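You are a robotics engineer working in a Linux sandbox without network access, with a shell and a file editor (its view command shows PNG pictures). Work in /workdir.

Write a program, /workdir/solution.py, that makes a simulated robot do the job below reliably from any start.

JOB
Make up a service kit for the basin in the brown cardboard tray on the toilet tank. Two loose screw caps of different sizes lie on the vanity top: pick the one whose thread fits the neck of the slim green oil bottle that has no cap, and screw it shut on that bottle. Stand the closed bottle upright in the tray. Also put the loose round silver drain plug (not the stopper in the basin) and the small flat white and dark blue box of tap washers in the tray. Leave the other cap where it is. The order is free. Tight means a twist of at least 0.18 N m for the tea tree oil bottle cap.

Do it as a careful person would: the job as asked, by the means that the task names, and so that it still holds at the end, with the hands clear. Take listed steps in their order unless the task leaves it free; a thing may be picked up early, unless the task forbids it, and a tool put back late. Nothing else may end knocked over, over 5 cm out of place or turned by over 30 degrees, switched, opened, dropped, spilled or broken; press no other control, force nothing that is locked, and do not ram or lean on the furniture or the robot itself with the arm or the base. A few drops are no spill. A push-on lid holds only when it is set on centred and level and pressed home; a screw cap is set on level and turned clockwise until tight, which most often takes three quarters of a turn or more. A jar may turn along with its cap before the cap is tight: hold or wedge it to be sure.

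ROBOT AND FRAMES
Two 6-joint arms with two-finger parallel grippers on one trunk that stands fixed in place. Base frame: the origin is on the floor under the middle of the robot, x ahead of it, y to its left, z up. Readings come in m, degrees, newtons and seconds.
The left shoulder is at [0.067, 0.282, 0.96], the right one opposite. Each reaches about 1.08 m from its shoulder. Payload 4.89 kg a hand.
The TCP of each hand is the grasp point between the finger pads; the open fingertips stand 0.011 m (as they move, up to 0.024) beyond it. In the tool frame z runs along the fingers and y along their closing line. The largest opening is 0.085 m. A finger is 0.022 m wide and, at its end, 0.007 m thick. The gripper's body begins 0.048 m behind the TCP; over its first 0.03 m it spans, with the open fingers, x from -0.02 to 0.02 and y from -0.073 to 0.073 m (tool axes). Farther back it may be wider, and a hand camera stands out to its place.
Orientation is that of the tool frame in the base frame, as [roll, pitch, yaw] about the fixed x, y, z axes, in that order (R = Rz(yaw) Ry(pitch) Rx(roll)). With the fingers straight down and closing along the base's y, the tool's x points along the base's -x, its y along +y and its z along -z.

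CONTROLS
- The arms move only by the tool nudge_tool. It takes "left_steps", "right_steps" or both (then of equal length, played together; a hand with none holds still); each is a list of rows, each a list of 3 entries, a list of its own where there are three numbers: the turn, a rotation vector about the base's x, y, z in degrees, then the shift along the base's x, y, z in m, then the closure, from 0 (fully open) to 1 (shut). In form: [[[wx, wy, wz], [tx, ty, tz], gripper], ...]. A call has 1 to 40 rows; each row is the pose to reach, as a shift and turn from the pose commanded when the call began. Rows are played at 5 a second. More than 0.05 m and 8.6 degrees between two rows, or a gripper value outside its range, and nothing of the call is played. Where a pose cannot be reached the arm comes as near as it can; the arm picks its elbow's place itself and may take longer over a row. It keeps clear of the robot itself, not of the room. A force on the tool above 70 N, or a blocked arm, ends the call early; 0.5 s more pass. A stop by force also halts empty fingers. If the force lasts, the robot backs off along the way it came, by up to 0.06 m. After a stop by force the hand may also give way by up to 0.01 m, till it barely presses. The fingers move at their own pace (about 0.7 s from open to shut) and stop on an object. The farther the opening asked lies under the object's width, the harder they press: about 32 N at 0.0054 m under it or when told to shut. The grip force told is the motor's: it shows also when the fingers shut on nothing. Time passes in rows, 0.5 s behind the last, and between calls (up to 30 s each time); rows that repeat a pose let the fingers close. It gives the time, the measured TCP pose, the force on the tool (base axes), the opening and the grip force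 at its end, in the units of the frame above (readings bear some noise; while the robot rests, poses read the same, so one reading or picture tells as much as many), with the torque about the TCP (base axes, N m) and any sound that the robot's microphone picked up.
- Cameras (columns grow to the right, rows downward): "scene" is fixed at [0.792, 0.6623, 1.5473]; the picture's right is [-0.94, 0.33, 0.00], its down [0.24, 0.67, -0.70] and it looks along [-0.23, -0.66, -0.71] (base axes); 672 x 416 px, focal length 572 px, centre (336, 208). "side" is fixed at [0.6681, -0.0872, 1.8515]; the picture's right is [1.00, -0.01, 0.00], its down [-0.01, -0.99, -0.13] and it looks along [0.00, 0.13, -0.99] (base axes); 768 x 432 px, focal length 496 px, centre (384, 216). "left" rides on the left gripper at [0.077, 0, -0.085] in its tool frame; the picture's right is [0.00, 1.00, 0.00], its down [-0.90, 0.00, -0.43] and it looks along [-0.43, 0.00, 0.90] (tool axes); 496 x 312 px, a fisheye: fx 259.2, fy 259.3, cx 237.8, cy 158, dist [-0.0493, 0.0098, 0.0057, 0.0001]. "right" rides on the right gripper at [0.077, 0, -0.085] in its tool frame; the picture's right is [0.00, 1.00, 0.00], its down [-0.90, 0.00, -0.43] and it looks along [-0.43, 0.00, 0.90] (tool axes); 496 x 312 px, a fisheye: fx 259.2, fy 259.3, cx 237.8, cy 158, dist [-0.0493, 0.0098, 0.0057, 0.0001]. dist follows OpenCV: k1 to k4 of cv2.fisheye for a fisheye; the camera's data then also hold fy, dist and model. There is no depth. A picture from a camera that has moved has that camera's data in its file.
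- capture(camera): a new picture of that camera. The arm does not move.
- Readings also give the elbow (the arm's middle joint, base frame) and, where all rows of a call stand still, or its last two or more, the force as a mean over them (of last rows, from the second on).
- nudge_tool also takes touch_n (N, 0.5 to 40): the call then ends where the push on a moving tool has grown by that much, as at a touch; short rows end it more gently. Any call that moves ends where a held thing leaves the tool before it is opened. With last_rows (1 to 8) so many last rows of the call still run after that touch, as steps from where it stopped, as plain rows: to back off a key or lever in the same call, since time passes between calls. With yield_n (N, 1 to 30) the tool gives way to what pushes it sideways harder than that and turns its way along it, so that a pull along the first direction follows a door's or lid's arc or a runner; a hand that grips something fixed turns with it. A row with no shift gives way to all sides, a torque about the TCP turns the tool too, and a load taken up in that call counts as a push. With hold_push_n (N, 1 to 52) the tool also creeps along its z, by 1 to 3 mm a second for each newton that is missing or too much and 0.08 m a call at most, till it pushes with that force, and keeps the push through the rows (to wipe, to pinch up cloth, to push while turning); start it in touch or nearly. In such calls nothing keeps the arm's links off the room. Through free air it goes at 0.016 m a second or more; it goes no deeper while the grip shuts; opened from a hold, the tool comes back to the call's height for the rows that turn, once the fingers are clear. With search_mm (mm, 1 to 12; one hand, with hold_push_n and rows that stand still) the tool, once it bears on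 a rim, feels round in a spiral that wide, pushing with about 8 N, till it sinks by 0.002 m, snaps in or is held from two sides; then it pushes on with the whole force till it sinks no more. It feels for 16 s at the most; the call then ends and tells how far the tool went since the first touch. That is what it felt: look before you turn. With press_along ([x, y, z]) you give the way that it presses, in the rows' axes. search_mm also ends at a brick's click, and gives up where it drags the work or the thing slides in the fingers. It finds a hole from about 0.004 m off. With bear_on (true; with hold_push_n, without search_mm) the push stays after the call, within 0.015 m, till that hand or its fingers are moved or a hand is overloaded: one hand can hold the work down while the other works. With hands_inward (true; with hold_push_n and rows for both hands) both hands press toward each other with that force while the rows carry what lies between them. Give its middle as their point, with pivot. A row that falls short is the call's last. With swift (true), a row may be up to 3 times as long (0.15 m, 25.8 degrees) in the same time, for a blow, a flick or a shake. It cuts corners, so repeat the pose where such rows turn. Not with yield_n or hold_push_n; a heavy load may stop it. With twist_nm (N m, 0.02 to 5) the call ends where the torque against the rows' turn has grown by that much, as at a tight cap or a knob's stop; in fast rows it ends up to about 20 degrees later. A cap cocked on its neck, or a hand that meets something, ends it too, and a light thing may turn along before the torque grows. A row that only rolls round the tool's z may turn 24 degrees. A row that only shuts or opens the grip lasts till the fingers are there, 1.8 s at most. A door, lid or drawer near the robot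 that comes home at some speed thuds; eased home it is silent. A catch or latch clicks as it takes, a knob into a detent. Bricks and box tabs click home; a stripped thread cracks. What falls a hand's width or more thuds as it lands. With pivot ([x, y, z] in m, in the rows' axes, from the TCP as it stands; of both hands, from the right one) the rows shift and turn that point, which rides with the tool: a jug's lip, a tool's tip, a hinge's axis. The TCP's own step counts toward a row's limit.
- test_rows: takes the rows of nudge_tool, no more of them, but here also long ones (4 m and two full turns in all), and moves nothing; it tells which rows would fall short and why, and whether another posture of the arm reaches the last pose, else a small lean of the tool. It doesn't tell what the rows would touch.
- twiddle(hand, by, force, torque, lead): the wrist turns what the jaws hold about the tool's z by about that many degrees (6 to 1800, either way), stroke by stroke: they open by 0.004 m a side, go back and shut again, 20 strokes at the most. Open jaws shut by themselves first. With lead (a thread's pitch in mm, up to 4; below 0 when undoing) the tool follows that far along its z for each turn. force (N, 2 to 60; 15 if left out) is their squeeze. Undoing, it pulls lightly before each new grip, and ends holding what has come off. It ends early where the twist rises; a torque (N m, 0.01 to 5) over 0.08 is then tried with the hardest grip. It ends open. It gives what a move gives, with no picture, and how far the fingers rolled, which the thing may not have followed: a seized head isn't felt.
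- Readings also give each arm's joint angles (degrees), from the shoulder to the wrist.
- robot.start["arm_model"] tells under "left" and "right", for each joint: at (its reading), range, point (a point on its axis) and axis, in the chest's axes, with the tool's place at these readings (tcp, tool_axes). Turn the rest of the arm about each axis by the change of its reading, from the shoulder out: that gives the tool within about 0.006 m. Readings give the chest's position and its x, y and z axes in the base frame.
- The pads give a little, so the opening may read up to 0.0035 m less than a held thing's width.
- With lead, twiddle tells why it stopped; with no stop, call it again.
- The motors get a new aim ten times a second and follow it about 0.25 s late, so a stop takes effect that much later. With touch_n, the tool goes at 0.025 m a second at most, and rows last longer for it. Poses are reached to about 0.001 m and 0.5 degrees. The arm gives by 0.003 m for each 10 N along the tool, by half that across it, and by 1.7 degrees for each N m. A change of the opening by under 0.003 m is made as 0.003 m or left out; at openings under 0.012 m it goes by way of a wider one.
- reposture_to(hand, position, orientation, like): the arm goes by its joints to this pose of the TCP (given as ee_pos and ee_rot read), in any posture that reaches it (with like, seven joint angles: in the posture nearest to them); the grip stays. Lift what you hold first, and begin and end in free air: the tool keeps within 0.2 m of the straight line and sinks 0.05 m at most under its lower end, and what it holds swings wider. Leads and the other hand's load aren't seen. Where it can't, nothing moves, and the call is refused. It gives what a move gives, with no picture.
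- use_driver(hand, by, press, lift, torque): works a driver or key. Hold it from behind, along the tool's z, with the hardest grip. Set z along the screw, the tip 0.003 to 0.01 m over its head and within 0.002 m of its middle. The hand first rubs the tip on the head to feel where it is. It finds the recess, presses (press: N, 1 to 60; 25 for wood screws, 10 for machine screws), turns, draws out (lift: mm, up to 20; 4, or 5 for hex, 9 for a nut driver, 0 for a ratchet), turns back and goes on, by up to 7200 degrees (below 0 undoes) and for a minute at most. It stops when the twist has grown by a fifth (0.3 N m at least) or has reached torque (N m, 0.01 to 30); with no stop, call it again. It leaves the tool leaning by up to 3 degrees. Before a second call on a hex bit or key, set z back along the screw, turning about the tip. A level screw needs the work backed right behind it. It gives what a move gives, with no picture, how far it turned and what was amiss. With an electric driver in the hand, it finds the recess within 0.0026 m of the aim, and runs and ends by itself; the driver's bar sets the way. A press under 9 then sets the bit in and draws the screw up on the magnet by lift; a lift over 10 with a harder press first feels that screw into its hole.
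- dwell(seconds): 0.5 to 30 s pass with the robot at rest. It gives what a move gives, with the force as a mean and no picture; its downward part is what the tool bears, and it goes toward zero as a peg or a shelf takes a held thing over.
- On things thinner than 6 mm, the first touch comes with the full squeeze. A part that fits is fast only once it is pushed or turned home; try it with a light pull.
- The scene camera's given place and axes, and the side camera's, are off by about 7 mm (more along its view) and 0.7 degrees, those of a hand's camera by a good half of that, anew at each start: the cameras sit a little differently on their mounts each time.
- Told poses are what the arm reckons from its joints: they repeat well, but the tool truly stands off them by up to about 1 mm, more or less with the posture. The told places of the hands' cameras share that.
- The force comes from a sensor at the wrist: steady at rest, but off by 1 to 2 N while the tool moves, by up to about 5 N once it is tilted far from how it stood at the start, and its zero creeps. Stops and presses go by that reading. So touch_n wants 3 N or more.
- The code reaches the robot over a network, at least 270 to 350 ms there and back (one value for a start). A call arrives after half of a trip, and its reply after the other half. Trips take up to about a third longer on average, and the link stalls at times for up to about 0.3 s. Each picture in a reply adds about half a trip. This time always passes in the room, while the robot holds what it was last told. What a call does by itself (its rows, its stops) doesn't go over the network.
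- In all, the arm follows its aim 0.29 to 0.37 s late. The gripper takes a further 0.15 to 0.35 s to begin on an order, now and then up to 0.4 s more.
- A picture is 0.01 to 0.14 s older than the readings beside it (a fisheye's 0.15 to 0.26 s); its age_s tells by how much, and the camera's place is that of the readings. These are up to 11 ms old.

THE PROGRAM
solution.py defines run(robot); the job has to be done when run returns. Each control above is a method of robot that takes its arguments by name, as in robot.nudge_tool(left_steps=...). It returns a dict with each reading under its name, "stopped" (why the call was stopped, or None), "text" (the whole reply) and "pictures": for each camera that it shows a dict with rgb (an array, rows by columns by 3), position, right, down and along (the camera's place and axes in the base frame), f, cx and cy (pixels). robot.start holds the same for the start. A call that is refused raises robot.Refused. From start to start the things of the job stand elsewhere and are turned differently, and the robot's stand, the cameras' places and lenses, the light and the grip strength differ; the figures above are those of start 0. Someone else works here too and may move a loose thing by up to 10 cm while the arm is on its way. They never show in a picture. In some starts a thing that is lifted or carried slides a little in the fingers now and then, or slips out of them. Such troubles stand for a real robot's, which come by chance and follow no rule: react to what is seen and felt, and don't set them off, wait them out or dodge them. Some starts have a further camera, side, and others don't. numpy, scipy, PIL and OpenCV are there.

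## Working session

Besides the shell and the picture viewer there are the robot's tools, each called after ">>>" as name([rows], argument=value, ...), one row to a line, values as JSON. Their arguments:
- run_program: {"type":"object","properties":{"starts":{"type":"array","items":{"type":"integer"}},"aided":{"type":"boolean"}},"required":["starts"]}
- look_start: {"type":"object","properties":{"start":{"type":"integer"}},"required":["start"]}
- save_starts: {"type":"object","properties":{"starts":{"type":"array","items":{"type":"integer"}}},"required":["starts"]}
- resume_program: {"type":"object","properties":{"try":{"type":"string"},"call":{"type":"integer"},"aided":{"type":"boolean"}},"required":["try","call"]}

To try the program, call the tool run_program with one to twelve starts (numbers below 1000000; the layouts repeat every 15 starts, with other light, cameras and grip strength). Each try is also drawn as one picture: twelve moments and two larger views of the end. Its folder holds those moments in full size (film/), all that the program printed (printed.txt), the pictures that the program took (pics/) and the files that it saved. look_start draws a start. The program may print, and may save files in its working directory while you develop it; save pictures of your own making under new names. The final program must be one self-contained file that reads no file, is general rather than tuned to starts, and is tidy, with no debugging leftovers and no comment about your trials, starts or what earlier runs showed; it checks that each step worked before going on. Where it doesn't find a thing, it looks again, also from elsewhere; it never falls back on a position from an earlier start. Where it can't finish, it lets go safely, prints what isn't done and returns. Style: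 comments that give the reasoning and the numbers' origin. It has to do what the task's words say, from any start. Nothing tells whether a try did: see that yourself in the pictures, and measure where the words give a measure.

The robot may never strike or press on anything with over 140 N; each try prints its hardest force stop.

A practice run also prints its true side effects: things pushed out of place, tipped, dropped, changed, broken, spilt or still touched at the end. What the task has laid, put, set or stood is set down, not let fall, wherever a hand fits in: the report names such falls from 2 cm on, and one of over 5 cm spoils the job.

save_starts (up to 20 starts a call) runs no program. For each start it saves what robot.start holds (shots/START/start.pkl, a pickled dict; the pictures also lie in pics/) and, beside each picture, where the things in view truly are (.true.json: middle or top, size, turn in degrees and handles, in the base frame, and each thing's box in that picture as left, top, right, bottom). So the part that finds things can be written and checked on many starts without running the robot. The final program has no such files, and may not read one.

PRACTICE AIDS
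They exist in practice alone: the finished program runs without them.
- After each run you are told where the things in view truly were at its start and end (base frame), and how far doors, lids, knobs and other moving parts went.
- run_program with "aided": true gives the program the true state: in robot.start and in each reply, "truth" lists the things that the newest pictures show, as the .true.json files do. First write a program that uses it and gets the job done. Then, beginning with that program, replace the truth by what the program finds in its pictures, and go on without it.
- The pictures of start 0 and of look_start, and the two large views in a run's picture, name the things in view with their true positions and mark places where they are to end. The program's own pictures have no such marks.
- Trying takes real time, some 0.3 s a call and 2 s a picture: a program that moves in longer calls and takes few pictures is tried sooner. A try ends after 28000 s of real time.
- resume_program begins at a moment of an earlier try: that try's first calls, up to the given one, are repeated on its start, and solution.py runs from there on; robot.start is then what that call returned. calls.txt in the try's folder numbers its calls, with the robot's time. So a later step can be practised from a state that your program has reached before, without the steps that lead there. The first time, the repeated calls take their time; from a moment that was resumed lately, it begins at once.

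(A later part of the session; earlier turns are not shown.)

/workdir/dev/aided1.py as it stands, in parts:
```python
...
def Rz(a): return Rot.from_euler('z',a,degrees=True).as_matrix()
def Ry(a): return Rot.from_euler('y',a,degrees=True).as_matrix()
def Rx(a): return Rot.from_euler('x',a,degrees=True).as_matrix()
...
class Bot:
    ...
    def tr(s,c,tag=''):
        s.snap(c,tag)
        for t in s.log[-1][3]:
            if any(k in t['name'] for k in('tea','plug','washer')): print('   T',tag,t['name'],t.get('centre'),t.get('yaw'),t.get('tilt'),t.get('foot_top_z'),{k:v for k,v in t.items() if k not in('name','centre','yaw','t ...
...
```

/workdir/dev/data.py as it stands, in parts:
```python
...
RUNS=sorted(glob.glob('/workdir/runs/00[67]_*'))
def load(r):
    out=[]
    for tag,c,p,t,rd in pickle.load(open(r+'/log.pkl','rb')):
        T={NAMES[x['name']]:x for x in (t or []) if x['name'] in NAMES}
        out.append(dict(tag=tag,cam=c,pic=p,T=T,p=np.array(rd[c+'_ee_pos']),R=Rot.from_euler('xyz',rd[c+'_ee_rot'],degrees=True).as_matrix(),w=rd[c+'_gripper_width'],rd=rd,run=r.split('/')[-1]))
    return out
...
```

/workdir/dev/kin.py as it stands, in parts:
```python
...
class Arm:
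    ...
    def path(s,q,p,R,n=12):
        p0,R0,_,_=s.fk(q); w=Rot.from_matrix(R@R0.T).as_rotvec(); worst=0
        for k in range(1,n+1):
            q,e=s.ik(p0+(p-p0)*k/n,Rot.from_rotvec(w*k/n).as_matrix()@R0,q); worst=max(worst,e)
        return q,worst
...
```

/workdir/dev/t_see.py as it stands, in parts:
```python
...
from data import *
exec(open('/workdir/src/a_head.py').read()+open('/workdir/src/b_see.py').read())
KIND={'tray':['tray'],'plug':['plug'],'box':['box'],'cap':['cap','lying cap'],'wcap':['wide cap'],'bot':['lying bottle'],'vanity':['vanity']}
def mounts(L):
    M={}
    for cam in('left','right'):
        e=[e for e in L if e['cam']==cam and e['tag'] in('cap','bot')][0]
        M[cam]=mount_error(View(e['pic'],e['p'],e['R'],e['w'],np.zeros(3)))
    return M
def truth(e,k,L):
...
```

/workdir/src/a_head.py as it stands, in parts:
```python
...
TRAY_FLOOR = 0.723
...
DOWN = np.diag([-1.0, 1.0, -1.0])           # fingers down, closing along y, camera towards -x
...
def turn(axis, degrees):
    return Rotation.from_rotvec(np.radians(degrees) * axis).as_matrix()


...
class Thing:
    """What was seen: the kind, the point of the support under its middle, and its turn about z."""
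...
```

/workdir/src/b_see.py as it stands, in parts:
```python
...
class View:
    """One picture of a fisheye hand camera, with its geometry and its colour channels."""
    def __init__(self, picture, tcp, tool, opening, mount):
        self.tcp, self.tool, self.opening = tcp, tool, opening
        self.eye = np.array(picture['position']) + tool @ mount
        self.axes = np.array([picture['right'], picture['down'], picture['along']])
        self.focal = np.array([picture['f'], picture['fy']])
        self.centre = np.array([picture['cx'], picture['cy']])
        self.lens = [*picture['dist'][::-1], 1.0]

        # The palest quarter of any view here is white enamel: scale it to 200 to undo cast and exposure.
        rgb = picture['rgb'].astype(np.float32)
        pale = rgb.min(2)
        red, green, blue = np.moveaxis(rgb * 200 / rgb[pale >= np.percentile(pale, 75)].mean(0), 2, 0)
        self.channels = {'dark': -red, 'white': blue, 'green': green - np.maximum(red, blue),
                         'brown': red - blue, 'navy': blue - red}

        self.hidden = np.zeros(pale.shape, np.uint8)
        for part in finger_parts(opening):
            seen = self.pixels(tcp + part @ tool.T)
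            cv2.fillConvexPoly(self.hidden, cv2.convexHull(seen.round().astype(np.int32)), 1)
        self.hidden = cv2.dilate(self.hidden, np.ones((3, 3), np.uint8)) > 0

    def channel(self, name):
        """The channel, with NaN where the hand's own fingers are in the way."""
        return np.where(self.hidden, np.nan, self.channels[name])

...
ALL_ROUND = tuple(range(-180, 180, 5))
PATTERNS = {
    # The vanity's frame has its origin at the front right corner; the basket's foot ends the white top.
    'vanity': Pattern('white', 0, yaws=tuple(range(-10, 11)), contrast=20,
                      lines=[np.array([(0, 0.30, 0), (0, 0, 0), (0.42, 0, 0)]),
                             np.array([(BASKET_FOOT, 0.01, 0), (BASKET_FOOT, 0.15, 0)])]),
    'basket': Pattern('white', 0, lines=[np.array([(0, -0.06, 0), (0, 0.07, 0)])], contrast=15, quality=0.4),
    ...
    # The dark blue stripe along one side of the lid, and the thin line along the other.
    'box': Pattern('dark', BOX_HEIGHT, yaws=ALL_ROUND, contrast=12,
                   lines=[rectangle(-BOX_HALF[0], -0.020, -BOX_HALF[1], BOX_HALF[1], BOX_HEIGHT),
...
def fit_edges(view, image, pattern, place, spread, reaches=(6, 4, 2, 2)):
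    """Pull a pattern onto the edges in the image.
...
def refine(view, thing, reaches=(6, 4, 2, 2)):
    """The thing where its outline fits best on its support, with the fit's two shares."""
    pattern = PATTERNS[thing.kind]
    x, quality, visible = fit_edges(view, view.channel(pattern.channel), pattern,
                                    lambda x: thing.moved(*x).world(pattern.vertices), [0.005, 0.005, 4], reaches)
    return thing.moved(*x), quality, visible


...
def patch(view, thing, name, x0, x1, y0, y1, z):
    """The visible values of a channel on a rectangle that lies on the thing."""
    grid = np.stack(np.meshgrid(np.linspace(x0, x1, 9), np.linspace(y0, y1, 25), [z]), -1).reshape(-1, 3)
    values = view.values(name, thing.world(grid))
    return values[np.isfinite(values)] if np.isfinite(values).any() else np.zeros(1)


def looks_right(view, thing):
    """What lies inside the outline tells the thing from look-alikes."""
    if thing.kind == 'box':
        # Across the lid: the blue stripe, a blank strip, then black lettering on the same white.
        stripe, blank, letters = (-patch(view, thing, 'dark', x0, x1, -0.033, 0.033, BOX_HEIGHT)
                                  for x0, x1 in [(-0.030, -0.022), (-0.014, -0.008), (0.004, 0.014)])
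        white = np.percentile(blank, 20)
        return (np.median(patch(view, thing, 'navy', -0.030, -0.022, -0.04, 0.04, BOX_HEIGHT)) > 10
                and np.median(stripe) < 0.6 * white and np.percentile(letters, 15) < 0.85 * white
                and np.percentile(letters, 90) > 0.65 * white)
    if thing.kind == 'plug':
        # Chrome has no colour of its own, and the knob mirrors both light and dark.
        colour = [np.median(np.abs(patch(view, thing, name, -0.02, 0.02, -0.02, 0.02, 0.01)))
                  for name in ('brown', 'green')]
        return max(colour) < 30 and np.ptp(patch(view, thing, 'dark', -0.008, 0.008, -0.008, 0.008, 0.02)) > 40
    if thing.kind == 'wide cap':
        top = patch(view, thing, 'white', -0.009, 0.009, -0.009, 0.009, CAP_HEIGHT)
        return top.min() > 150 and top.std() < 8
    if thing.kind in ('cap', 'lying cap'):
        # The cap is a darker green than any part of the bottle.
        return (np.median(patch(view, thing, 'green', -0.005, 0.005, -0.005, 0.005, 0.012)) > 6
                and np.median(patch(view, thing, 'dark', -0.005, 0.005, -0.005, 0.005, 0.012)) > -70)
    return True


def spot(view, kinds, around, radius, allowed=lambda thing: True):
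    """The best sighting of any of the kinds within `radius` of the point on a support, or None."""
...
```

```bash
cd /workdir; python - <<'E'
s=open('src/b_see.py').read()
s=s.replace("self.centre = np.array([picture['cx'], picture['cy']])","self.centre = np.array([picture['cx'], picture['cy']]) - 0.5      # arrays index a pixel's middle")
s=s.replace("yaws=ALL_ROUND, contrast=12,","yaws=ALL_ROUND, contrast=12, quality=0.5,")
s=s.replace("(np.median(patch(view, thing, 'green', -0.005, 0.005, -0.005, 0.005, 0.012)) > 6","(patch(view, thing, 'green', -0.005, 0.005, -0.005, 0.005, 0.012).mean() > 2")
open('src/b_see.py','w').write(s)
E
cat > dev/t_hand.py <<'E'
import sys,time; sys.path.insert(0,'/workdir/dev')
from t_see import *
D={r:load(r) for r in RUNS if '006_start2' not in r}; MM={r:mounts(L) for r,L in D.items()}
def V(r,e): return View(e['pic'],e['p'],e['R'],e['w'],MM[r][e['cam']])
print('bottle in left hand')
for r,L in D.items():
    for e in L:
        if e['tag']=='erect':
            v=V(r,e); pat=PATTERNS['bottle']; R=e['R']; t=e['T']['bot']
            def place(x): return e['p']+0.011*R[:,2]+x[1]*R[:,2]+x[3]*R[:,1]+(pat.vertices-(0.069+x[0])*Z)@turn(R[:,1],x[2]).T
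            x,q,vis=fit_edges(v,v.channel('green'),pat,place,[.01,.005,4,.001],(12,8,5,3,2,2))
            c=e['p']+(0.011+x[1])*R[:,2]+turn(R[:,1],x[2])@((0.0725-0.069-x[0])*Z)
            print(e['run'],x*[1000,1000,1,1000],round(q,2),round(vis,2),'err',1000*R.T@(c-t['centre']),t['tilt'])
print('cap in right hand')
for tag in('caplift','capgrip'):
  for r,L in D.items():
    for e in L:
        if e['tag']==tag:
            v=V(r,e); pat=PATTERNS['cap']; R=e['R']; t=e['T']['cap']
            def place(x): return e['p']+R@[x[0],0,0.018+x[1]]+(pat.vertices-0.01*Z)
            x,q,vis=fit_edges(v,v.channel('dark'),pat,place,[.003,.004],(8,5,3,2,2))
            print(tag,e['run'],x*1000,round(q,2),round(vis,2),'true',1000*(R.T@(t['centre']-e['p'])-[0,0,.018]),t['tilt'],e['w'])
print('at grip')
for tag,k in(('pluggrip','plug'),('boxgrip','box'),('botgrip','bot'),('capgrip','cap')):
    o=[]
    for r,L in D.items():
      for e in L:
        if e['tag']==tag and truth(e,k,L):
            v=V(r,e); tr=truth(e,k,L); t,q,vis=refine(v,Thing(KIND[k][0],*tr)); o.append(np.r_[1000*(t.at-tr[0])[:2],q,vis,e['p'][2]*1000])
    o=np.array(o); print(tag,len(o),o.mean(0),o.std(0),o.min(0))
print('standing in tray')
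for tag in('botdone','final'):
    o=[]
    for r,L in D.items():
      for e in L:
        if e['tag']==tag:
            v=V(r,e); c=np.r_[e['T']['bot']['centre'][:2],TRAY_FLOOR]; t=spot(v,['closed bottle','lying closed bottle'],c+[0.02,0.01,0],0.15); o.append((None if t is None else (t.kind[0],np.round(1000*(t.at-c)[:2]).tolist()),np.round(refine(v,Thing('closed bottle',c))[1:],2).tolist()))
    print(tag,o)
E
python dev/t_hand.py; cd dev; python - <<'E'
from kin import *
st=pickle.load(open('/workdir/shots/0/start.pkl','rb')); A=Arm(st,'right'); rng=np.random.default_rng(0); out=[]
sh=np.array([0.067,-0.282,0.96]); print(A.pt.round(3),A.tcp)
for i in range(400):
    p=np.array([rng.uniform(.6,.95),rng.uniform(-.3,.35),rng.uniform(.75,1.05)]); R=Rx(rng.uniform(-25,25))@Ry(rng.uniform(-25,25))@Rz(rng.uniform(-90,90))@DOWN
    q,e=A.path(A.at,p,R,6); out.append([e<1e-3 and q[2]>8]+[np.linalg.norm(p-L*R[:,2]-sh) for L in(.2,.25,.3,.35)])
o=np.array(out)
for k in range(1,5): print(k,'max ok',o[o[:,0]==1,k].max(),'min bad',o[o[:,0]==0,k].min())
E
```

```text
bottle in left hand
006_start0 [ 0.66 -1.1   1.8   0.35] 0.54 0.79 err [-1.04 -0.41 -1.85] 0
006_start10 [-0.91 -2.2   2.95  0.43] 0.52 0.76 err [-0.25 -0.   -2.02] 1
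006_start3 [-0.34 -1.12  0.18 -0.29] 0.47 0.76 err [-0.76 -0.38 -1.35] 0
007_start1 [-0.34 -0.42  0.82  0.64] 0.51 0.76 err [ 0.37 -0.5  -0.83] 0
007_start11 [-0.78 -1.66  1.47  0.1 ] 0.54 0.8 err [-0.02 -0.59 -2.43] 0
007_start13 [ 0.85 -2.3   1.36  0.07] 0.58 0.75 err [-0.96 -0.8  -1.32] 0
007_start2 [-0.23 -0.19  0.8  -0.18] 0.42 0.76 err [-1.19 -0.64 -1.26] 0
007_start4 [-0.61 -3.59 -1.11 -0.54] 0.48 0.73 err [-0.6  -0.64 -4.31] 0
007_start5 [ 0.11 -2.05  1.    0.52] 0.5 0.77 err [-0.07 -0.15 -2.52] 0
007_start7 [ 1.35  7.03 -2.87 -3.23] 0.04 0.81 err [33.16  0.08 14.44] 3
007_start8 [-1.15 -1.6   1.26  0.76] 0.71 0.8 err [-0.03 -0.16 -2.24] 0
cap in right hand
caplift 006_start0 [-2.38  2.79] 1.0 0.43 true [ 0.63 -0.37  0.8 ] 1 0.0195
caplift 006_start10 [-0.93  0.01] 1.0 0.44 true [ 0.23 -0.43  0.4 ] 1 0.0195
caplift 006_start3 [-0.5  0.5] 1.0 0.44 true [-0.13  0.4   1.1 ] 0 0.0196
caplift 007_start1 [-0.71  1.14] 1.0 0.45 true [ 0.37 -0.13  0.3 ] 0 0.0197
caplift 007_start11 [-0.38 -0.78] 1.0 0.43 true [-0.1   0.37 -0.8 ] 1 0.0195
caplift 007_start13 [-0.77  0.08] 1.0 0.43 true [-0.26  0.01 -0.1 ] 1 0.0195
caplift 007_start2 [-2.1   1.18] 1.0 0.43 true [ 0.21 -0.33 -0.1 ] 1 0.0196
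caplift 007_start4 [-0.83  0.1 ] 1.0 0.42 true [-0.46 -0.33 -0.  ] 0 0.0196
caplift 007_start5 [-0.54  0.03] 1.0 0.44 true [ 0.07 -0.13 -0.7 ] 0 0.0197
caplift 007_start7 [-2.59 -2.68] 0.31 0.38 true [ -0.8   -0.65 -45.8 ] 1 0.0173
caplift 007_start8 [-1.21  0.35] 1.0 0.44 true [-0.27 -0.07  0.6 ] 1 0.0196
capgrip 006_start0 [-1.8   2.37] 0.95 0.45 true [0.2 0.1 0.4] 0 0.0195
capgrip 006_start10 [-0.37 -0.5 ] 0.96 0.45 true [ 0.37  0.46 -0.1 ] 0 0.0195
capgrip 006_start3 [-0.02  0.18] 0.93 0.44 true [-0.27  1.27  0.6 ] 0 0.0196
capgrip 007_start1 [-0.78  0.62] 0.9 0.45 true [-0.26 -0.43 -0.  ] 0 0.0197
capgrip 007_start11 [-0.13 -0.75] 0.92 0.44 true [-0.06  0.09 -0.4 ] 0 0.0195
capgrip 007_start13 [-0.39 -0.12] 0.93 0.44 true [-0.1  0.1  0.3] 0 0.0195
capgrip 007_start2 [-1.5   0.81] 0.88 0.45 true [ 0.36 -0.6   0.2 ] 0 0.0196
capgrip 007_start4 [-0.57 -0.29] 0.91 0.43 true [-0.14  0.1   0.1 ] 0 0.0196
capgrip 007_start5 [-0.09 -0.93] 0.95 0.43 true [-0.23 -0.53 -0.2 ] 0 0.0197
capgrip 007_start7 [ 0.39 -0.3 ] 0.93 0.43 true [-0.19 -0.97  0.31] 0 0.0196
capgrip 007_start8 [-0.49 -0.35] 0.96 0.45 true [0.04 0.47 0.4 ] 0 0.0196
at grip
pluggrip 13 [  0.04   0.18   0.69   0.66 816.92] [0.53 0.39 0.05 0.01 0.41] [ -1.49  -0.43   0.57   0.63 816.4 ]
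boxgrip 12 [  0.84  -0.44   0.74   0.74 807.13] [0.46 0.6  0.14 0.05 0.49] [ -0.34  -1.53   0.46   0.63 806.  ]
botgrip 11 [  0.35   0.01   0.62   0.78 805.16] [0.63 0.58 0.06 0.02 0.53] [ -0.66  -0.98   0.54   0.75 804.4 ]
capgrip 11 [ -0.04   0.58   0.93   0.44 808.15] [0.47 0.46 0.03 0.01 0.28] [ -0.96  -0.17   0.87   0.43 807.6 ]
standing in tray
botdone [(None, [0.73, 1.0]), (None, [0.69, 1.0]), (None, [0.69, 1.0]), (None, [0.71, 1.0]), (None, [0.7, 1.0]), (None, [0.72, 1.0]), (None, [0.66, 1.0]), (None, [0.7, 1.0]), (None, [0.72, 1.0]), (('l', [-93.0, 80.0]), [0.52, 1.0]), (None, [0.67, 1.0])]
final [(('c', [-0.0, 1.0]), [0.83, 1.0]), (('c', [1.0, 1.0]), [0.82, 1.0]), (('c', [1.0, 1.0]), [0.8, 1.0]), (('c', [-0.0, -0.0]), [0.82, 1.0]), (('c', [1.0, 0.0]), [0.8, 1.0]), (('c', [-1.0, 0.0]), [0.82, 1.0]), (('c', [1.0, -0.0]), [0.82, 1.0]), (('c', [-3.0, 1.0]), [0.83, 1.0]), (('c', [-0.0, -2.0]), [0.83, 1.0]), (('c', [-2.0, -0.0]), [0.69, 1.0]), (('l', [59.0, 2.0]), [0.82, 1.0])]
[[ 0.06  -0.42   0.96 ]
 [ 0.018 -0.288  0.96 ]
 [ 0.126 -0.392  1.379]
 [ 0.489 -0.276  1.29 ]
 [ 0.451 -0.155  1.29 ]
 [ 0.546 -0.125  1.19 ]] [ 0.5461 -0.1245  1.0481]
1 max ok 0.8637671591629863 min bad 0.8084204782053069
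2 max ok 0.8703812705172571 min bad 0.8192491321648474
3 max ok 0.882229136131639 min bad 0.821692979043348
4 max ok 0.9082836127018783 min bad 0.8172659803865419
```

```bash
cd /workdir; ls -la . src dev; cat src/a_head.py
```

```text
.:
total 36
drwxr-xr-x  8 agent agent 4096 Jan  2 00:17 .
drwxr-xr-x 22 root  root  4096 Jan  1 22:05 ..
drwxr-xr-x  2 agent agent 4096 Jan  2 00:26 dev
drwxr-xr-x  2 agent agent 4096 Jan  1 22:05 pics
drwxr-xr-x 23 agent agent 4096 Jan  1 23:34 runs
drwxr-xr-x 22 agent agent 4096 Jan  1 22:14 shots
-rw-r--r--  1 agent agent 3551 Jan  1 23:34 solution.py
drwxr-xr-x  2 agent agent 4096 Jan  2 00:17 src
drwxr-xr-x  3 agent agent 4096 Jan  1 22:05 start0

dev:
total 25872
drwxr-xr-x 2 agent agent    4096 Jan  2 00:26 .
drwxr-xr-x 8 agent agent    4096 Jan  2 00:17 ..
-rw-r--r-- 1 agent agent    8801 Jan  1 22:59 aided1.py
-rw-r--r-- 1 agent agent    2109 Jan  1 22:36 base.py
-rw-r--r-- 1 agent agent    4190 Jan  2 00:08 core.py
-rw-r--r-- 1 agent agent    1259 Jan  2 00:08 data.py
-rw-r--r-- 1 agent agent    1173 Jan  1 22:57 hist.py
-rw-r--r-- 1 agent agent    2320 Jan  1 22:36 kin.py
-rw-r--r-- 1 agent agent 3753402 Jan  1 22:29 m_left.png
-rw-r--r-- 1 agent agent 3696865 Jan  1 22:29 m_right.png
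-rw-r--r-- 1 agent agent 7312449 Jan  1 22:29 m_scene.png
-rw-r--r-- 1 agent agent 8683792 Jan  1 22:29 m_side.png
-rw-r--r-- 1 agent agent     703 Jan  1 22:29 mont.py
-rw-r--r-- 1 agent agent    2105 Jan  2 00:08 mounts.pkl
-rw-r--r-- 1 agent agent    2229 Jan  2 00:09 mounts2.pkl
-rw-r--r-- 1 agent agent     565 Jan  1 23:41 multi.py
-rw-r--r-- 1 agent agent     454 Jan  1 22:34 showlog.py
-rw-r--r-- 1 agent agent    1378 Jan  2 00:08 t_cal.py
-rw-r--r-- 1 agent agent    1867 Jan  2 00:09 t_cal2.py
-rw-r--r-- 1 agent agent     921 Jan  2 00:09 t_fing.py
-rw-r--r-- 1 agent agent    2163 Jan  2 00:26 t_hand.py
-rw-r--r-- 1 agent agent    2075 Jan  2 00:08 t_mount.py
-rw-r--r-- 1 agent agent    1063 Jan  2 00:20 t_plug.py
-rw-r--r-- 1 agent agent    1239 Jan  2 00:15 t_room.py
-rw-r--r-- 1 agent agent    2629 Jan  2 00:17 t_see.py
-rw-r--r-- 1 agent agent    1911 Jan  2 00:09 t_shape.py
-rw-r--r-- 1 agent agent    1385 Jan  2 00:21 t_show.py
-rw-r--r-- 1 agent agent     730 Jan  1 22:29 truth.py
-rw-r--r-- 1 agent agent 2924033 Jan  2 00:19 v.png

src:
total 36
drwxr-xr-x 2 agent agent  4096 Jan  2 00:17 .
drwxr-xr-x 8 agent agent  4096 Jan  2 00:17 ..
-rw-r--r-- 1 agent agent  4825 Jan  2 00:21 a_head.py
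-rw-r--r-- 1 agent agent 17194 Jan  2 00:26 b_see.py
"""Make up the service kit: drain plug, washer box and the capped oil bottle go into the tray.

The right hand puts the plug and the box in the tray. The left hand stands the bottle on the
vanity and holds it while the right hand screws the small cap on and then carries it over.
Everything is found with the two hand cameras, by fitting the things' outlines to edges in the
pictures. Every pick and every set-down is checked, and begun again from a fresh look if it failed.

Lengths are in m, angles in degrees, places in the base frame unless said otherwise.
"""

import itertools
from dataclasses import dataclass, field, replace

import cv2
import numpy as np
from scipy import ndimage
from scipy.spatial.transform import Rotation

# Heights of the furniture and sizes of the things, as measured on them.
TOP = 0.780                 # vanity top
TRAY_FLOOR = 0.723
TRAY_RIM = 0.755
TRAY_HALF = np.array([0.080, 0.150])
BASKET_FOOT = 0.434         # from the vanity's front edge
BOX_HALF = np.array([0.0325, 0.045])
BOX_HEIGHT = 0.025
PLUG_RADIUS = 0.034
PLUG_HEIGHT = 0.027
BOTTLE_RADIUS = 0.0137
BOTTLE_LENGTH = 0.145
CLOSED_LENGTH = 0.150       # with the cap tight
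CAP_RADIUS = 0.0098
CAP_HEIGHT = 0.020
CAP_SEAT = 0.012            # how far the cap slips over the neck before the thread takes
FULL_OPENING = 0.085

X, Y, Z = np.eye(3)
DOWN = np.diag([-1.0, 1.0, -1.0])           # fingers down, closing along y, camera towards -x


class Setback(Exception):
    """A step did not work; it may be begun again from a fresh look."""


class Stuck(Exception):
    """There is no safe way to go on with this part of the job."""


def turn(axis, degrees):
    return Rotation.from_rotvec(np.radians(degrees) * axis).as_matrix()


def unit(v):
    return v / np.linalg.norm(v, axis=-1, keepdims=True)


def wrap(degrees):
    return (degrees + 180) % 360 - 180


def bearing(v):
    return np.degrees(np.arctan2(v[1], v[0]))


def rotation_between(start, end):
    return Rotation.from_matrix(end @ start.T).as_rotvec(degrees=True)


def along_edges(corners, spacing):
    """Points along a polyline, at most `spacing` apart."""
    return np.concatenate([np.linspace(a, b, 2 + int(np.linalg.norm(b - a) / spacing))
                           for a, b in zip(corners[:-1], corners[1:])])


@dataclass(frozen=True)
class Thing:
    """What was seen: the kind, the point of the support under its middle, and its turn about z."""
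    kind: str
    at: np.ndarray
    yaw: float = 0.0

    def world(self, points):
        return np.asarray(points) @ turn(Z, self.yaw).T + self.at

    def local(self, points):
        return (np.asarray(points) - self.at) @ turn(Z, self.yaw)

    def moved(self, dx, dy, dyaw=0.0):
        return replace(self, at=self.at + [dx, dy, 0], yaw=wrap(self.yaw + dyaw))


# ------------------------------------------------------------------------------------------------
# The hand's shape, in the tool frame
# ------------------------------------------------------------------------------------------------

def fingertip(opening):
    """How far the tips stand beyond the TCP: they swing out from 0.011 to 0.024 as they shut."""
    return np.interp(opening, [0.028, 0.040, 0.065, FULL_OPENING], [0.024, 0.023, 0.018, 0.011])


def prism(x0, x1, section):
    """Points on the sides of a (y, z) section drawn out from x0 to x1."""
    rim = along_edges(np.array(section + section[:1], float), 0.008)
    return np.array([(x, *p) for x in np.linspace(x0, x1, 3) for p in rim])


def finger_parts(opening):
    """Pad, pad carrier, inner and outer link of each finger; the knuckles span 0.073 a side when open."""
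    pad, tip, knuckle = opening / 2, fingertip(opening), 0.048 + 0.29 * opening
    one = [prism(-0.011, 0.011, [(pad, tip), (pad + 0.0075, tip), (pad + 0.0075, tip - 0.041), (pad, tip - 0.041)]),
           prism(-0.011, 0.011, [(pad + 0.004, tip - 0.011), (pad + 0.013, tip - 0.011), (pad + 0.018, tip - 0.045),
                                 (pad + 0.004, tip - 0.045)]),
           prism(-0.019, 0.019, [(pad + 0.001, tip - 0.042), (pad + 0.015, tip - 0.040), (0.020, -0.093), (0.006, -0.093)]),
           prism(-0.010, 0.010, [(pad + 0.010, tip - 0.045), (knuckle, -0.045), (knuckle, -0.093), (0.030, -0.093)])]
    return one + [part * [1, -1, 1] for part in one]


def slab(x0, x1, half_y, z0, z1):
    return prism(x0, x1, [(-half_y, z0), (half_y, z0), (half_y, z1), (-half_y, z1)])


HAND_BODY = np.concatenate([
    slab(-0.038, 0.038, 0.038, -0.075, -0.160),     # palm
    slab(-0.065, -0.038, 0.020, -0.070, -0.120),    # cable block opposite the camera
    slab(0.057, 0.100, 0.020, -0.075, -0.125),      # camera
    slab(-0.050, 0.050, 0.050, -0.160, -0.260),     # wrist
])


def hand_points(opening):
    return np.concatenate(finger_parts(opening) + [HAND_BODY])
```

```bash
cd /workdir; cat src/b_see.py
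```

```text
# ------------------------------------------------------------------------------------------------
# Seeing
# ------------------------------------------------------------------------------------------------

class View:
    """One picture of a fisheye hand camera, with its geometry and its colour channels."""

    def __init__(self, picture, tcp, tool, opening, mount):
        self.tcp, self.tool, self.opening = tcp, tool, opening
        self.eye = np.array(picture['position']) + tool @ mount
        self.axes = np.array([picture['right'], picture['down'], picture['along']])
        self.focal = np.array([picture['f'], picture['fy']])
        self.centre = np.array([picture['cx'], picture['cy']]) - 0.5      # arrays index a pixel's middle
        self.lens = [*picture['dist'][::-1], 1.0]

        # The palest quarter of any view here is white enamel: scale it to 200 to undo cast and exposure.
        rgb = picture['rgb'].astype(np.float32)
        pale = rgb.min(2)
        red, green, blue = np.moveaxis(rgb * 200 / rgb[pale >= np.percentile(pale, 75)].mean(0), 2, 0)
        self.channels = {'dark': -red, 'white': blue, 'green': green - np.maximum(red, blue),
                         'brown': red - blue, 'navy': blue - red}

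        self.hidden = np.zeros(pale.shape, np.uint8)
        for part in finger_parts(opening):
            seen = self.pixels(tcp + part @ tool.T)
            cv2.fillConvexPoly(self.hidden, cv2.convexHull(seen.round().astype(np.int32)), 1)
        self.hidden = cv2.dilate(self.hidden, np.ones((3, 3), np.uint8)) > 0

    def channel(self, name):
        """The channel, with NaN where the hand's own fingers are in the way."""
        return np.where(self.hidden, np.nan, self.channels[name])

    def pixels(self, points):
        q = (points - self.eye) @ self.axes.T
        off_axis = np.maximum(np.hypot(q[..., 0], q[..., 1]), 1e-9)
        angle = np.arctan2(off_axis, q[..., 2])
        radius = angle * np.polyval(self.lens, angle ** 2)
        return self.centre + self.focal * q[..., :2] * (radius / off_axis)[..., None]

    def values(self, name, points):
        return sample(self.channel(name), self.pixels(points))

    def silhouette(self, body):
        """The outline of a convex body as index pairs, clockwise in the picture."""
        q = (body - self.eye) @ self.axes.T
        flat = 1000 * q[:, :2] / np.maximum(q[:, 2:], 0.01)
        hull = cv2.convexHull(flat.astype(np.float32), returnPoints=False)[:, 0]
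        return np.stack([hull, np.roll(hull, -1)], 1)


def sample(image, pixels):
    return ndimage.map_coordinates(image, [pixels[..., 1], pixels[..., 0]], order=1, cval=np.nan)


def lathe(*profile):
    """Vertices of a body of revolution about z, from (height, radius) pairs."""
    angles = np.linspace(0, 2 * np.pi, 32, endpoint=False)
    return np.array([(r * np.cos(a), r * np.sin(a), z) for z, r in profile for a in angles])


def ring(z, radius):
    points = lathe((z, radius))
    return np.concatenate([points, points[:1]])


def rectangle(x0, x1, y0, y1, z):
    return np.array([(x0, y0, z), (x1, y0, z), (x1, y1, z), (x0, y1, z), (x0, y0, z)], float)


def laid(body, length, radius):
    """The body on its side, with its upper end towards +x."""
    return (body - length / 2 * Z) @ turn(Y, 90).T + radius * Z


@dataclass
class Pattern:
    """How a kind of thing shows: edges across which `channel` rises towards the inside."""
    channel: str
    level: float                                # height of the outline seen from above
    bodies: list = field(default_factory=list)  # convex parts, which show by their silhouettes
    lines: list = field(default_factory=list)   # polylines, inside on the left seen from above
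    yaws: tuple = (0,)                          # the turns to search
    signed: bool = True                         # chrome and white on white may show either way
    contrast: float = 8.0                       # least step of an edge, with white at 200
    quality: float = 0.6                        # least share of the outline that has to be found

    def __post_init__(self):
        self.vertices = np.concatenate(self.bodies + self.lines)

    def edges(self, vertices, outline):
        """Index pairs into the vertices, inside on the right as seen."""
        pairs, first = [], 0
        for body in self.bodies:
            pairs.append(first + outline(vertices[first:first + len(body)]))
            first += len(body)
        for line in self.lines:
            pairs.append(first + np.arange(len(line) - 1)[:, None] + [1, 0])
            first += len(line)
        return np.concatenate(pairs)

    def from_above(self):
        """Points of the outline every 4 mm, and the direction in which the inside lies at each."""
        def outline(body):
            hull = cv2.convexHull((1000 * body[:, :2]).astype(np.float32), clockwise=True, returnPoints=False)[:, 0]
            return np.stack([hull, np.roll(hull, -1)], 1)
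        start, end = self.vertices[self.edges(self.vertices, outline).T]
        which, share = spread_along(np.linalg.norm(end - start, axis=1), 0.004)
        way = (end - start)[which]
        return start[which] + share * way, np.arctan2(way[:, 1], way[:, 0]) - np.pi / 2


def spread_along(lengths, spacing):
    """Even stations over a chain of edges: on which edge each lies, and how far along it."""
    ends = np.cumsum(lengths)
    stations = np.arange(spacing / 2, ends[-1], spacing)
    which = np.searchsorted(ends, stations)
    return which, (1 - (ends[which] - stations) / lengths[which])[:, None]


BODY = lathe((0, 0.012), (0.005, BOTTLE_RADIUS), (0.105, BOTTLE_RADIUS), (0.116, 0.0126), (0.128, 0.0096))
NECK = lathe((0.129, 0.0068), (BOTTLE_LENGTH, 0.0068))
CAP = lathe((0, CAP_RADIUS), (0.0185, CAP_RADIUS), (CAP_HEIGHT, 0.0086))
CAP_ON = CAP + (CLOSED_LENGTH - CAP_HEIGHT) * Z
ALL_ROUND = tuple(range(-180, 180, 5))
PATTERNS = {
    # The vanity's frame has its origin at the front right corner; the basket's foot ends the white top.
    'vanity': Pattern('white', 0, yaws=tuple(range(-10, 11)), contrast=20,
                      lines=[np.array([(0, 0.30, 0), (0, 0, 0), (0.42, 0, 0)]),
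                             np.array([(BASKET_FOOT, 0.01, 0), (BASKET_FOOT, 0.15, 0)])]),
    'basket': Pattern('white', 0, lines=[np.array([(0, -0.06, 0), (0, 0.07, 0)])], contrast=15, quality=0.4),
    'tray': Pattern('brown', TRAY_RIM - TRAY_FLOOR, yaws=tuple(range(-45, 46, 3)), quality=0.5,
                    bodies=[np.concatenate([rectangle(-TRAY_HALF[0], TRAY_HALF[0], -TRAY_HALF[1], TRAY_HALF[1], z)[:4]
                                            for z in (-0.003, TRAY_RIM - TRAY_FLOOR)])]),
    # The plug's rim, and the crease where its dome begins.
    'plug': Pattern('dark', 0.006, lines=[ring(0.005, PLUG_RADIUS), ring(0.0085, 0.027)], signed=False,
                    contrast=6, quality=0.5),
    # The dark blue stripe along one side of the lid, and the thin line along the other.
    'box': Pattern('dark', BOX_HEIGHT, yaws=ALL_ROUND, contrast=12, quality=0.5,
                   lines=[rectangle(-BOX_HALF[0], -0.020, -BOX_HALF[1], BOX_HALF[1], BOX_HEIGHT),
                          np.array([(0.031, BOX_HALF[1], BOX_HEIGHT), (0.031, -BOX_HALF[1], BOX_HEIGHT)])]),
    # The mouthwash cap is 0.035 wide: far too wide for the 0.0136 neck, which the green one just covers.
    'wide cap': Pattern('white', CAP_HEIGHT, lines=[ring(CAP_HEIGHT, 0.016)], contrast=4),
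    'cap': Pattern('dark', CAP_RADIUS, bodies=[CAP], contrast=15),
    'lying cap': Pattern('dark', CAP_RADIUS, bodies=[laid(CAP, CAP_HEIGHT, CAP_RADIUS)], contrast=15,
                         yaws=tuple(range(-90, 90, 15))),
    'lying bottle': Pattern('green', BOTTLE_RADIUS, yaws=ALL_ROUND, contrast=5, quality=0.5,
                            bodies=[laid(part, BOTTLE_LENGTH, BOTTLE_RADIUS) for part in (BODY, NECK)]),
    'lying closed bottle': Pattern('green', BOTTLE_RADIUS, yaws=ALL_ROUND, contrast=5, quality=0.5,
                                   bodies=[laid(part, BOTTLE_LENGTH, BOTTLE_RADIUS) for part in (BODY, CAP_ON)]),
    'bottle': Pattern('green', 0.12, bodies=[BODY, NECK], contrast=5, quality=0.5),
    'closed bottle': Pattern('green', 0.12, bodies=[BODY, CAP_ON], contrast=5, quality=0.5),
}


def fit_edges(view, image, pattern, place, spread, reaches=(6, 4, 2, 2)):
    """Pull a pattern onto the edges in the image.

    `place` turns a vector of corrections into the pattern's vertices; `spread` is how large each
    correction is likely to be. Each round looks `reach` pixels to both sides of the outline.
    Returns the corrections, the share of the visible outline that lies on an edge, and the share
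    of the outline that is visible.
    """
    spread = np.array(spread, float)
    x = np.zeros(len(spread))
    for reach in reaches:
        vertices = place(x)
        pairs = pattern.edges(vertices, view.silhouette)
        start, end = view.pixels(vertices)[pairs.T]
        lengths = np.linalg.norm(end - start, axis=1) + 1e-9
        which, share = spread_along(lengths, min(max(1.5, lengths.sum() / 300), lengths.sum()))

        def stations(x, share=share):
            a, b = place(x)[pairs[which].T]
            return view.pixels(a + share * (b - a))

        here = stations(x)
        along = unit(stations(x, share + 0.01) - here + 1e-12)
        inward = along[:, ::-1] * [-1, 1]
        offsets = np.arange(-reach, reach + 0.1, 0.25)
        across = here[:, None] + offsets[:, None] * inward[:, None]
        rise = sum(side * sample(image, across + (0.75 * side * inward + k * along)[:, None])
                   for side in (1, -1) for k in (-1, 0, 1)) / 3
        visible = np.isfinite(rise[:, np.abs(offsets) <= 1]).all(1)
        rise = np.nan_to_num(rise if pattern.signed else np.abs(rise))
        strongest = np.argmax(rise * (1 - 0.3 * (offsets / reach) ** 2), 1)
        peak = rise[np.arange(len(here)), strongest]
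        crest = np.maximum(rise - 0.6 * peak[:, None], 0) * (np.abs(offsets - offsets[strongest, None]) < 1.1)
        miss = (crest * offsets).sum(1) / (crest.sum(1) + 1e-9)
        edge = here + miss[:, None] * inward
        slant = np.nan_to_num(sample(image, edge + 0.75 * along) - sample(image, edge - 0.75 * along))
        found = visible & (peak > np.maximum(pattern.contrast, 1.5 * np.abs(slant)))

        slopes = np.stack([((stations(x + 0.01 * d) - here) * inward).sum(1) / 0.01 for d in np.diag(spread)], 1)
        step = np.zeros(len(x))
        for power in (1, 1, 2, 2, 2):           # stray edges are weighted down harder each time
            weighted = slopes.T * found / (1 + ((miss - slopes @ step) / (0.3 * reach)) ** 2) ** power
            step = np.linalg.solve(weighted @ slopes + np.eye(len(x)), weighted @ miss - x / spread)
        x = x + step * spread
    on_edge = found & (np.abs(miss - slopes @ step) < 1.2)
    return x, on_edge.sum() / max(visible.sum(), 1), visible.mean()


def refine(view, thing, reaches=(6, 4, 2, 2)):
    """The thing where its outline fits best on its support, with the fit's two shares."""
    pattern = PATTERNS[thing.kind]
    x, quality, visible = fit_edges(view, view.channel(pattern.channel), pattern,
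                                    lambda x: thing.moved(*x).world(pattern.vertices), [0.005, 0.005, 4], reaches)
    return thing.moved(*x), quality, visible


def candidates(view, kind, around, radius):
    """The places near `around` where the edges of a top-down map run most like the pattern's, best first."""
    pattern, cell = PATTERNS[kind], 0.002
    points, inside = pattern.from_above()
    margin = 2 + int(np.linalg.norm(points[:, :2], axis=1).max() / cell)
    half = int(radius / cell)
    steps = cell * np.arange(-half - margin, half + margin + 1)
    grid = np.stack(np.meshgrid(steps, steps, [pattern.level], indexing='ij'), -1)[:, :, 0] + around
    dx, dy = (ndimage.gaussian_filter(np.nan_to_num(d), 1.0) for d in np.gradient(view.values(pattern.channel, grid)))
    # An edge counts by its direction, and by its strength only up to a limit, so that print cannot outvote
    # an outline. Doubling the angles makes dark-to-light and light-to-dark the same.
    fold = 1 if pattern.signed else 2
    strength = np.hypot(dx, dy)
    edges = (strength / (strength + pattern.contrast) * np.exp(1j * fold * np.arctan2(dy, dx))).astype(np.complex64)
    size = 2 * half + 1
    best, best_yaw = np.full((size, size), -1.0), np.zeros((size, size))
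    for yaw in pattern.yaws:
        cells = margin + np.round(points @ turn(Z, yaw).T / cell).astype(int)
        phases = np.exp(-1j * fold * (inside + np.radians(yaw))).astype(np.complex64)
        score = sum(edges[i:i + size, j:j + size] * phase for (i, j, _), phase in zip(cells, phases)).real / len(cells)
        best_yaw[score > best] = yaw
        best = np.maximum(best, score)
    peaks = np.argwhere((best == ndimage.maximum_filter(best, 7)) & (best > 0.08))
    return [(Thing(kind, around + [(i - half) * cell, (j - half) * cell, 0], best_yaw[i, j]), best[i, j])
            for i, j in sorted(peaks, key=lambda p: -best[tuple(p)])]


def patch(view, thing, name, x0, x1, y0, y1, z):
    """The visible values of a channel on a rectangle that lies on the thing."""
    grid = np.stack(np.meshgrid(np.linspace(x0, x1, 9), np.linspace(y0, y1, 25), [z]), -1).reshape(-1, 3)
    values = view.values(name, thing.world(grid))
    return values[np.isfinite(values)] if np.isfinite(values).any() else np.zeros(1)


def looks_right(view, thing):
    """What lies inside the outline tells the thing from look-alikes."""
    if thing.kind == 'box':
        # Across the lid: the blue stripe, a blank strip, then black lettering on the same white.
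        stripe, blank, letters = (-patch(view, thing, 'dark', x0, x1, -0.033, 0.033, BOX_HEIGHT)
                                  for x0, x1 in [(-0.030, -0.022), (-0.014, -0.008), (0.004, 0.014)])
        white = np.percentile(blank, 20)
        return (np.median(patch(view, thing, 'navy', -0.030, -0.022, -0.04, 0.04, BOX_HEIGHT)) > 10
                and np.median(stripe) < 0.6 * white and np.percentile(letters, 15) < 0.85 * white
                and np.percentile(letters, 90) > 0.65 * white)
    if thing.kind == 'plug':
        # Chrome has no colour of its own, and the knob mirrors both light and dark.
        colour = [np.median(np.abs(patch(view, thing, name, -0.02, 0.02, -0.02, 0.02, 0.01)))
                  for name in ('brown', 'green')]
        return max(colour) < 30 and np.ptp(patch(view, thing, 'dark', -0.008, 0.008, -0.008, 0.008, 0.02)) > 40
    if thing.kind == 'wide cap':
        top = patch(view, thing, 'white', -0.009, 0.009, -0.009, 0.009, CAP_HEIGHT)
        return top.min() > 150 and top.std() < 8
    if thing.kind in ('cap', 'lying cap'):
        # The cap is a darker green than any part of the bottle.
        return (patch(view, thing, 'green', -0.005, 0.005, -0.005, 0.005, 0.012).mean() > 2
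                and np.median(patch(view, thing, 'dark', -0.005, 0.005, -0.005, 0.005, 0.012)) > -70)
    return True


def spot(view, kinds, around, radius, allowed=lambda thing: True):
    """The best sighting of any of the kinds within `radius` of the point on a support, or None."""
    best, best_score = None, 0.0
    for kind in kinds:
        for guess, likeness in [c for c in candidates(view, kind, around, radius) if allowed(c[0])][:6]:
            # Unsigned edges can catch on their neighbours, so those fits also start from a little aside.
            nudges = [(0, 0)] if PATTERNS[kind].signed else [(0, 0), (0.005, 0), (-0.005, 0), (0, 0.005), (0, -0.005)]
            thing, quality, visible = max((refine(view, guess.moved(*d)) for d in nudges), key=lambda fit: fit[1])
            score = quality * (1 + visible) + likeness
            if quality > PATTERNS[kind].quality and visible > 0.55 and score > best_score and looks_right(view, thing):
                best, best_score = thing, score
    return best


def mount_error(view):
    """Where the camera really sits, from how it sees its own finger pads at an opening of 0.04.

    The told place is off by several mm, and the cap fits its neck within 1 mm. The pads' outline
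    (measured on the gripper) is fixed to the TCP, so this makes the camera true right at the grip.
    """
    pad, near, tip = view.opening / 2 - 0.00015, 0.0098, 0.0197
    left = np.array([(near, pad + 0.0072, tip - 0.007), (near, pad + 0.0072, tip), (near, pad, tip), (-near, pad, tip),
                     (-near, pad, tip - 0.0365), (-near, pad + 0.003, tip - 0.0365)])
    pads = Pattern('dark', 0, lines=[left, (left * [1, -1, 1])[::-1]], contrast=15)
    fits = []
    for guess in itertools.product((0, -0.005, 0.005), repeat=3):
        x, quality, _ = fit_edges(view, view.channels['dark'], pads,
                                  lambda x: view.tcp + (pads.vertices - guess - x) @ view.tool.T,
                                  [0.004] * 3, (12, 8, 5, 3, 2, 2))
        fits.append((quality, guess + x))
        if quality > 0.95:
            break
    quality, error = max(fits, key=lambda fit: fit[0])
    return error if quality > 0.85 else None
```

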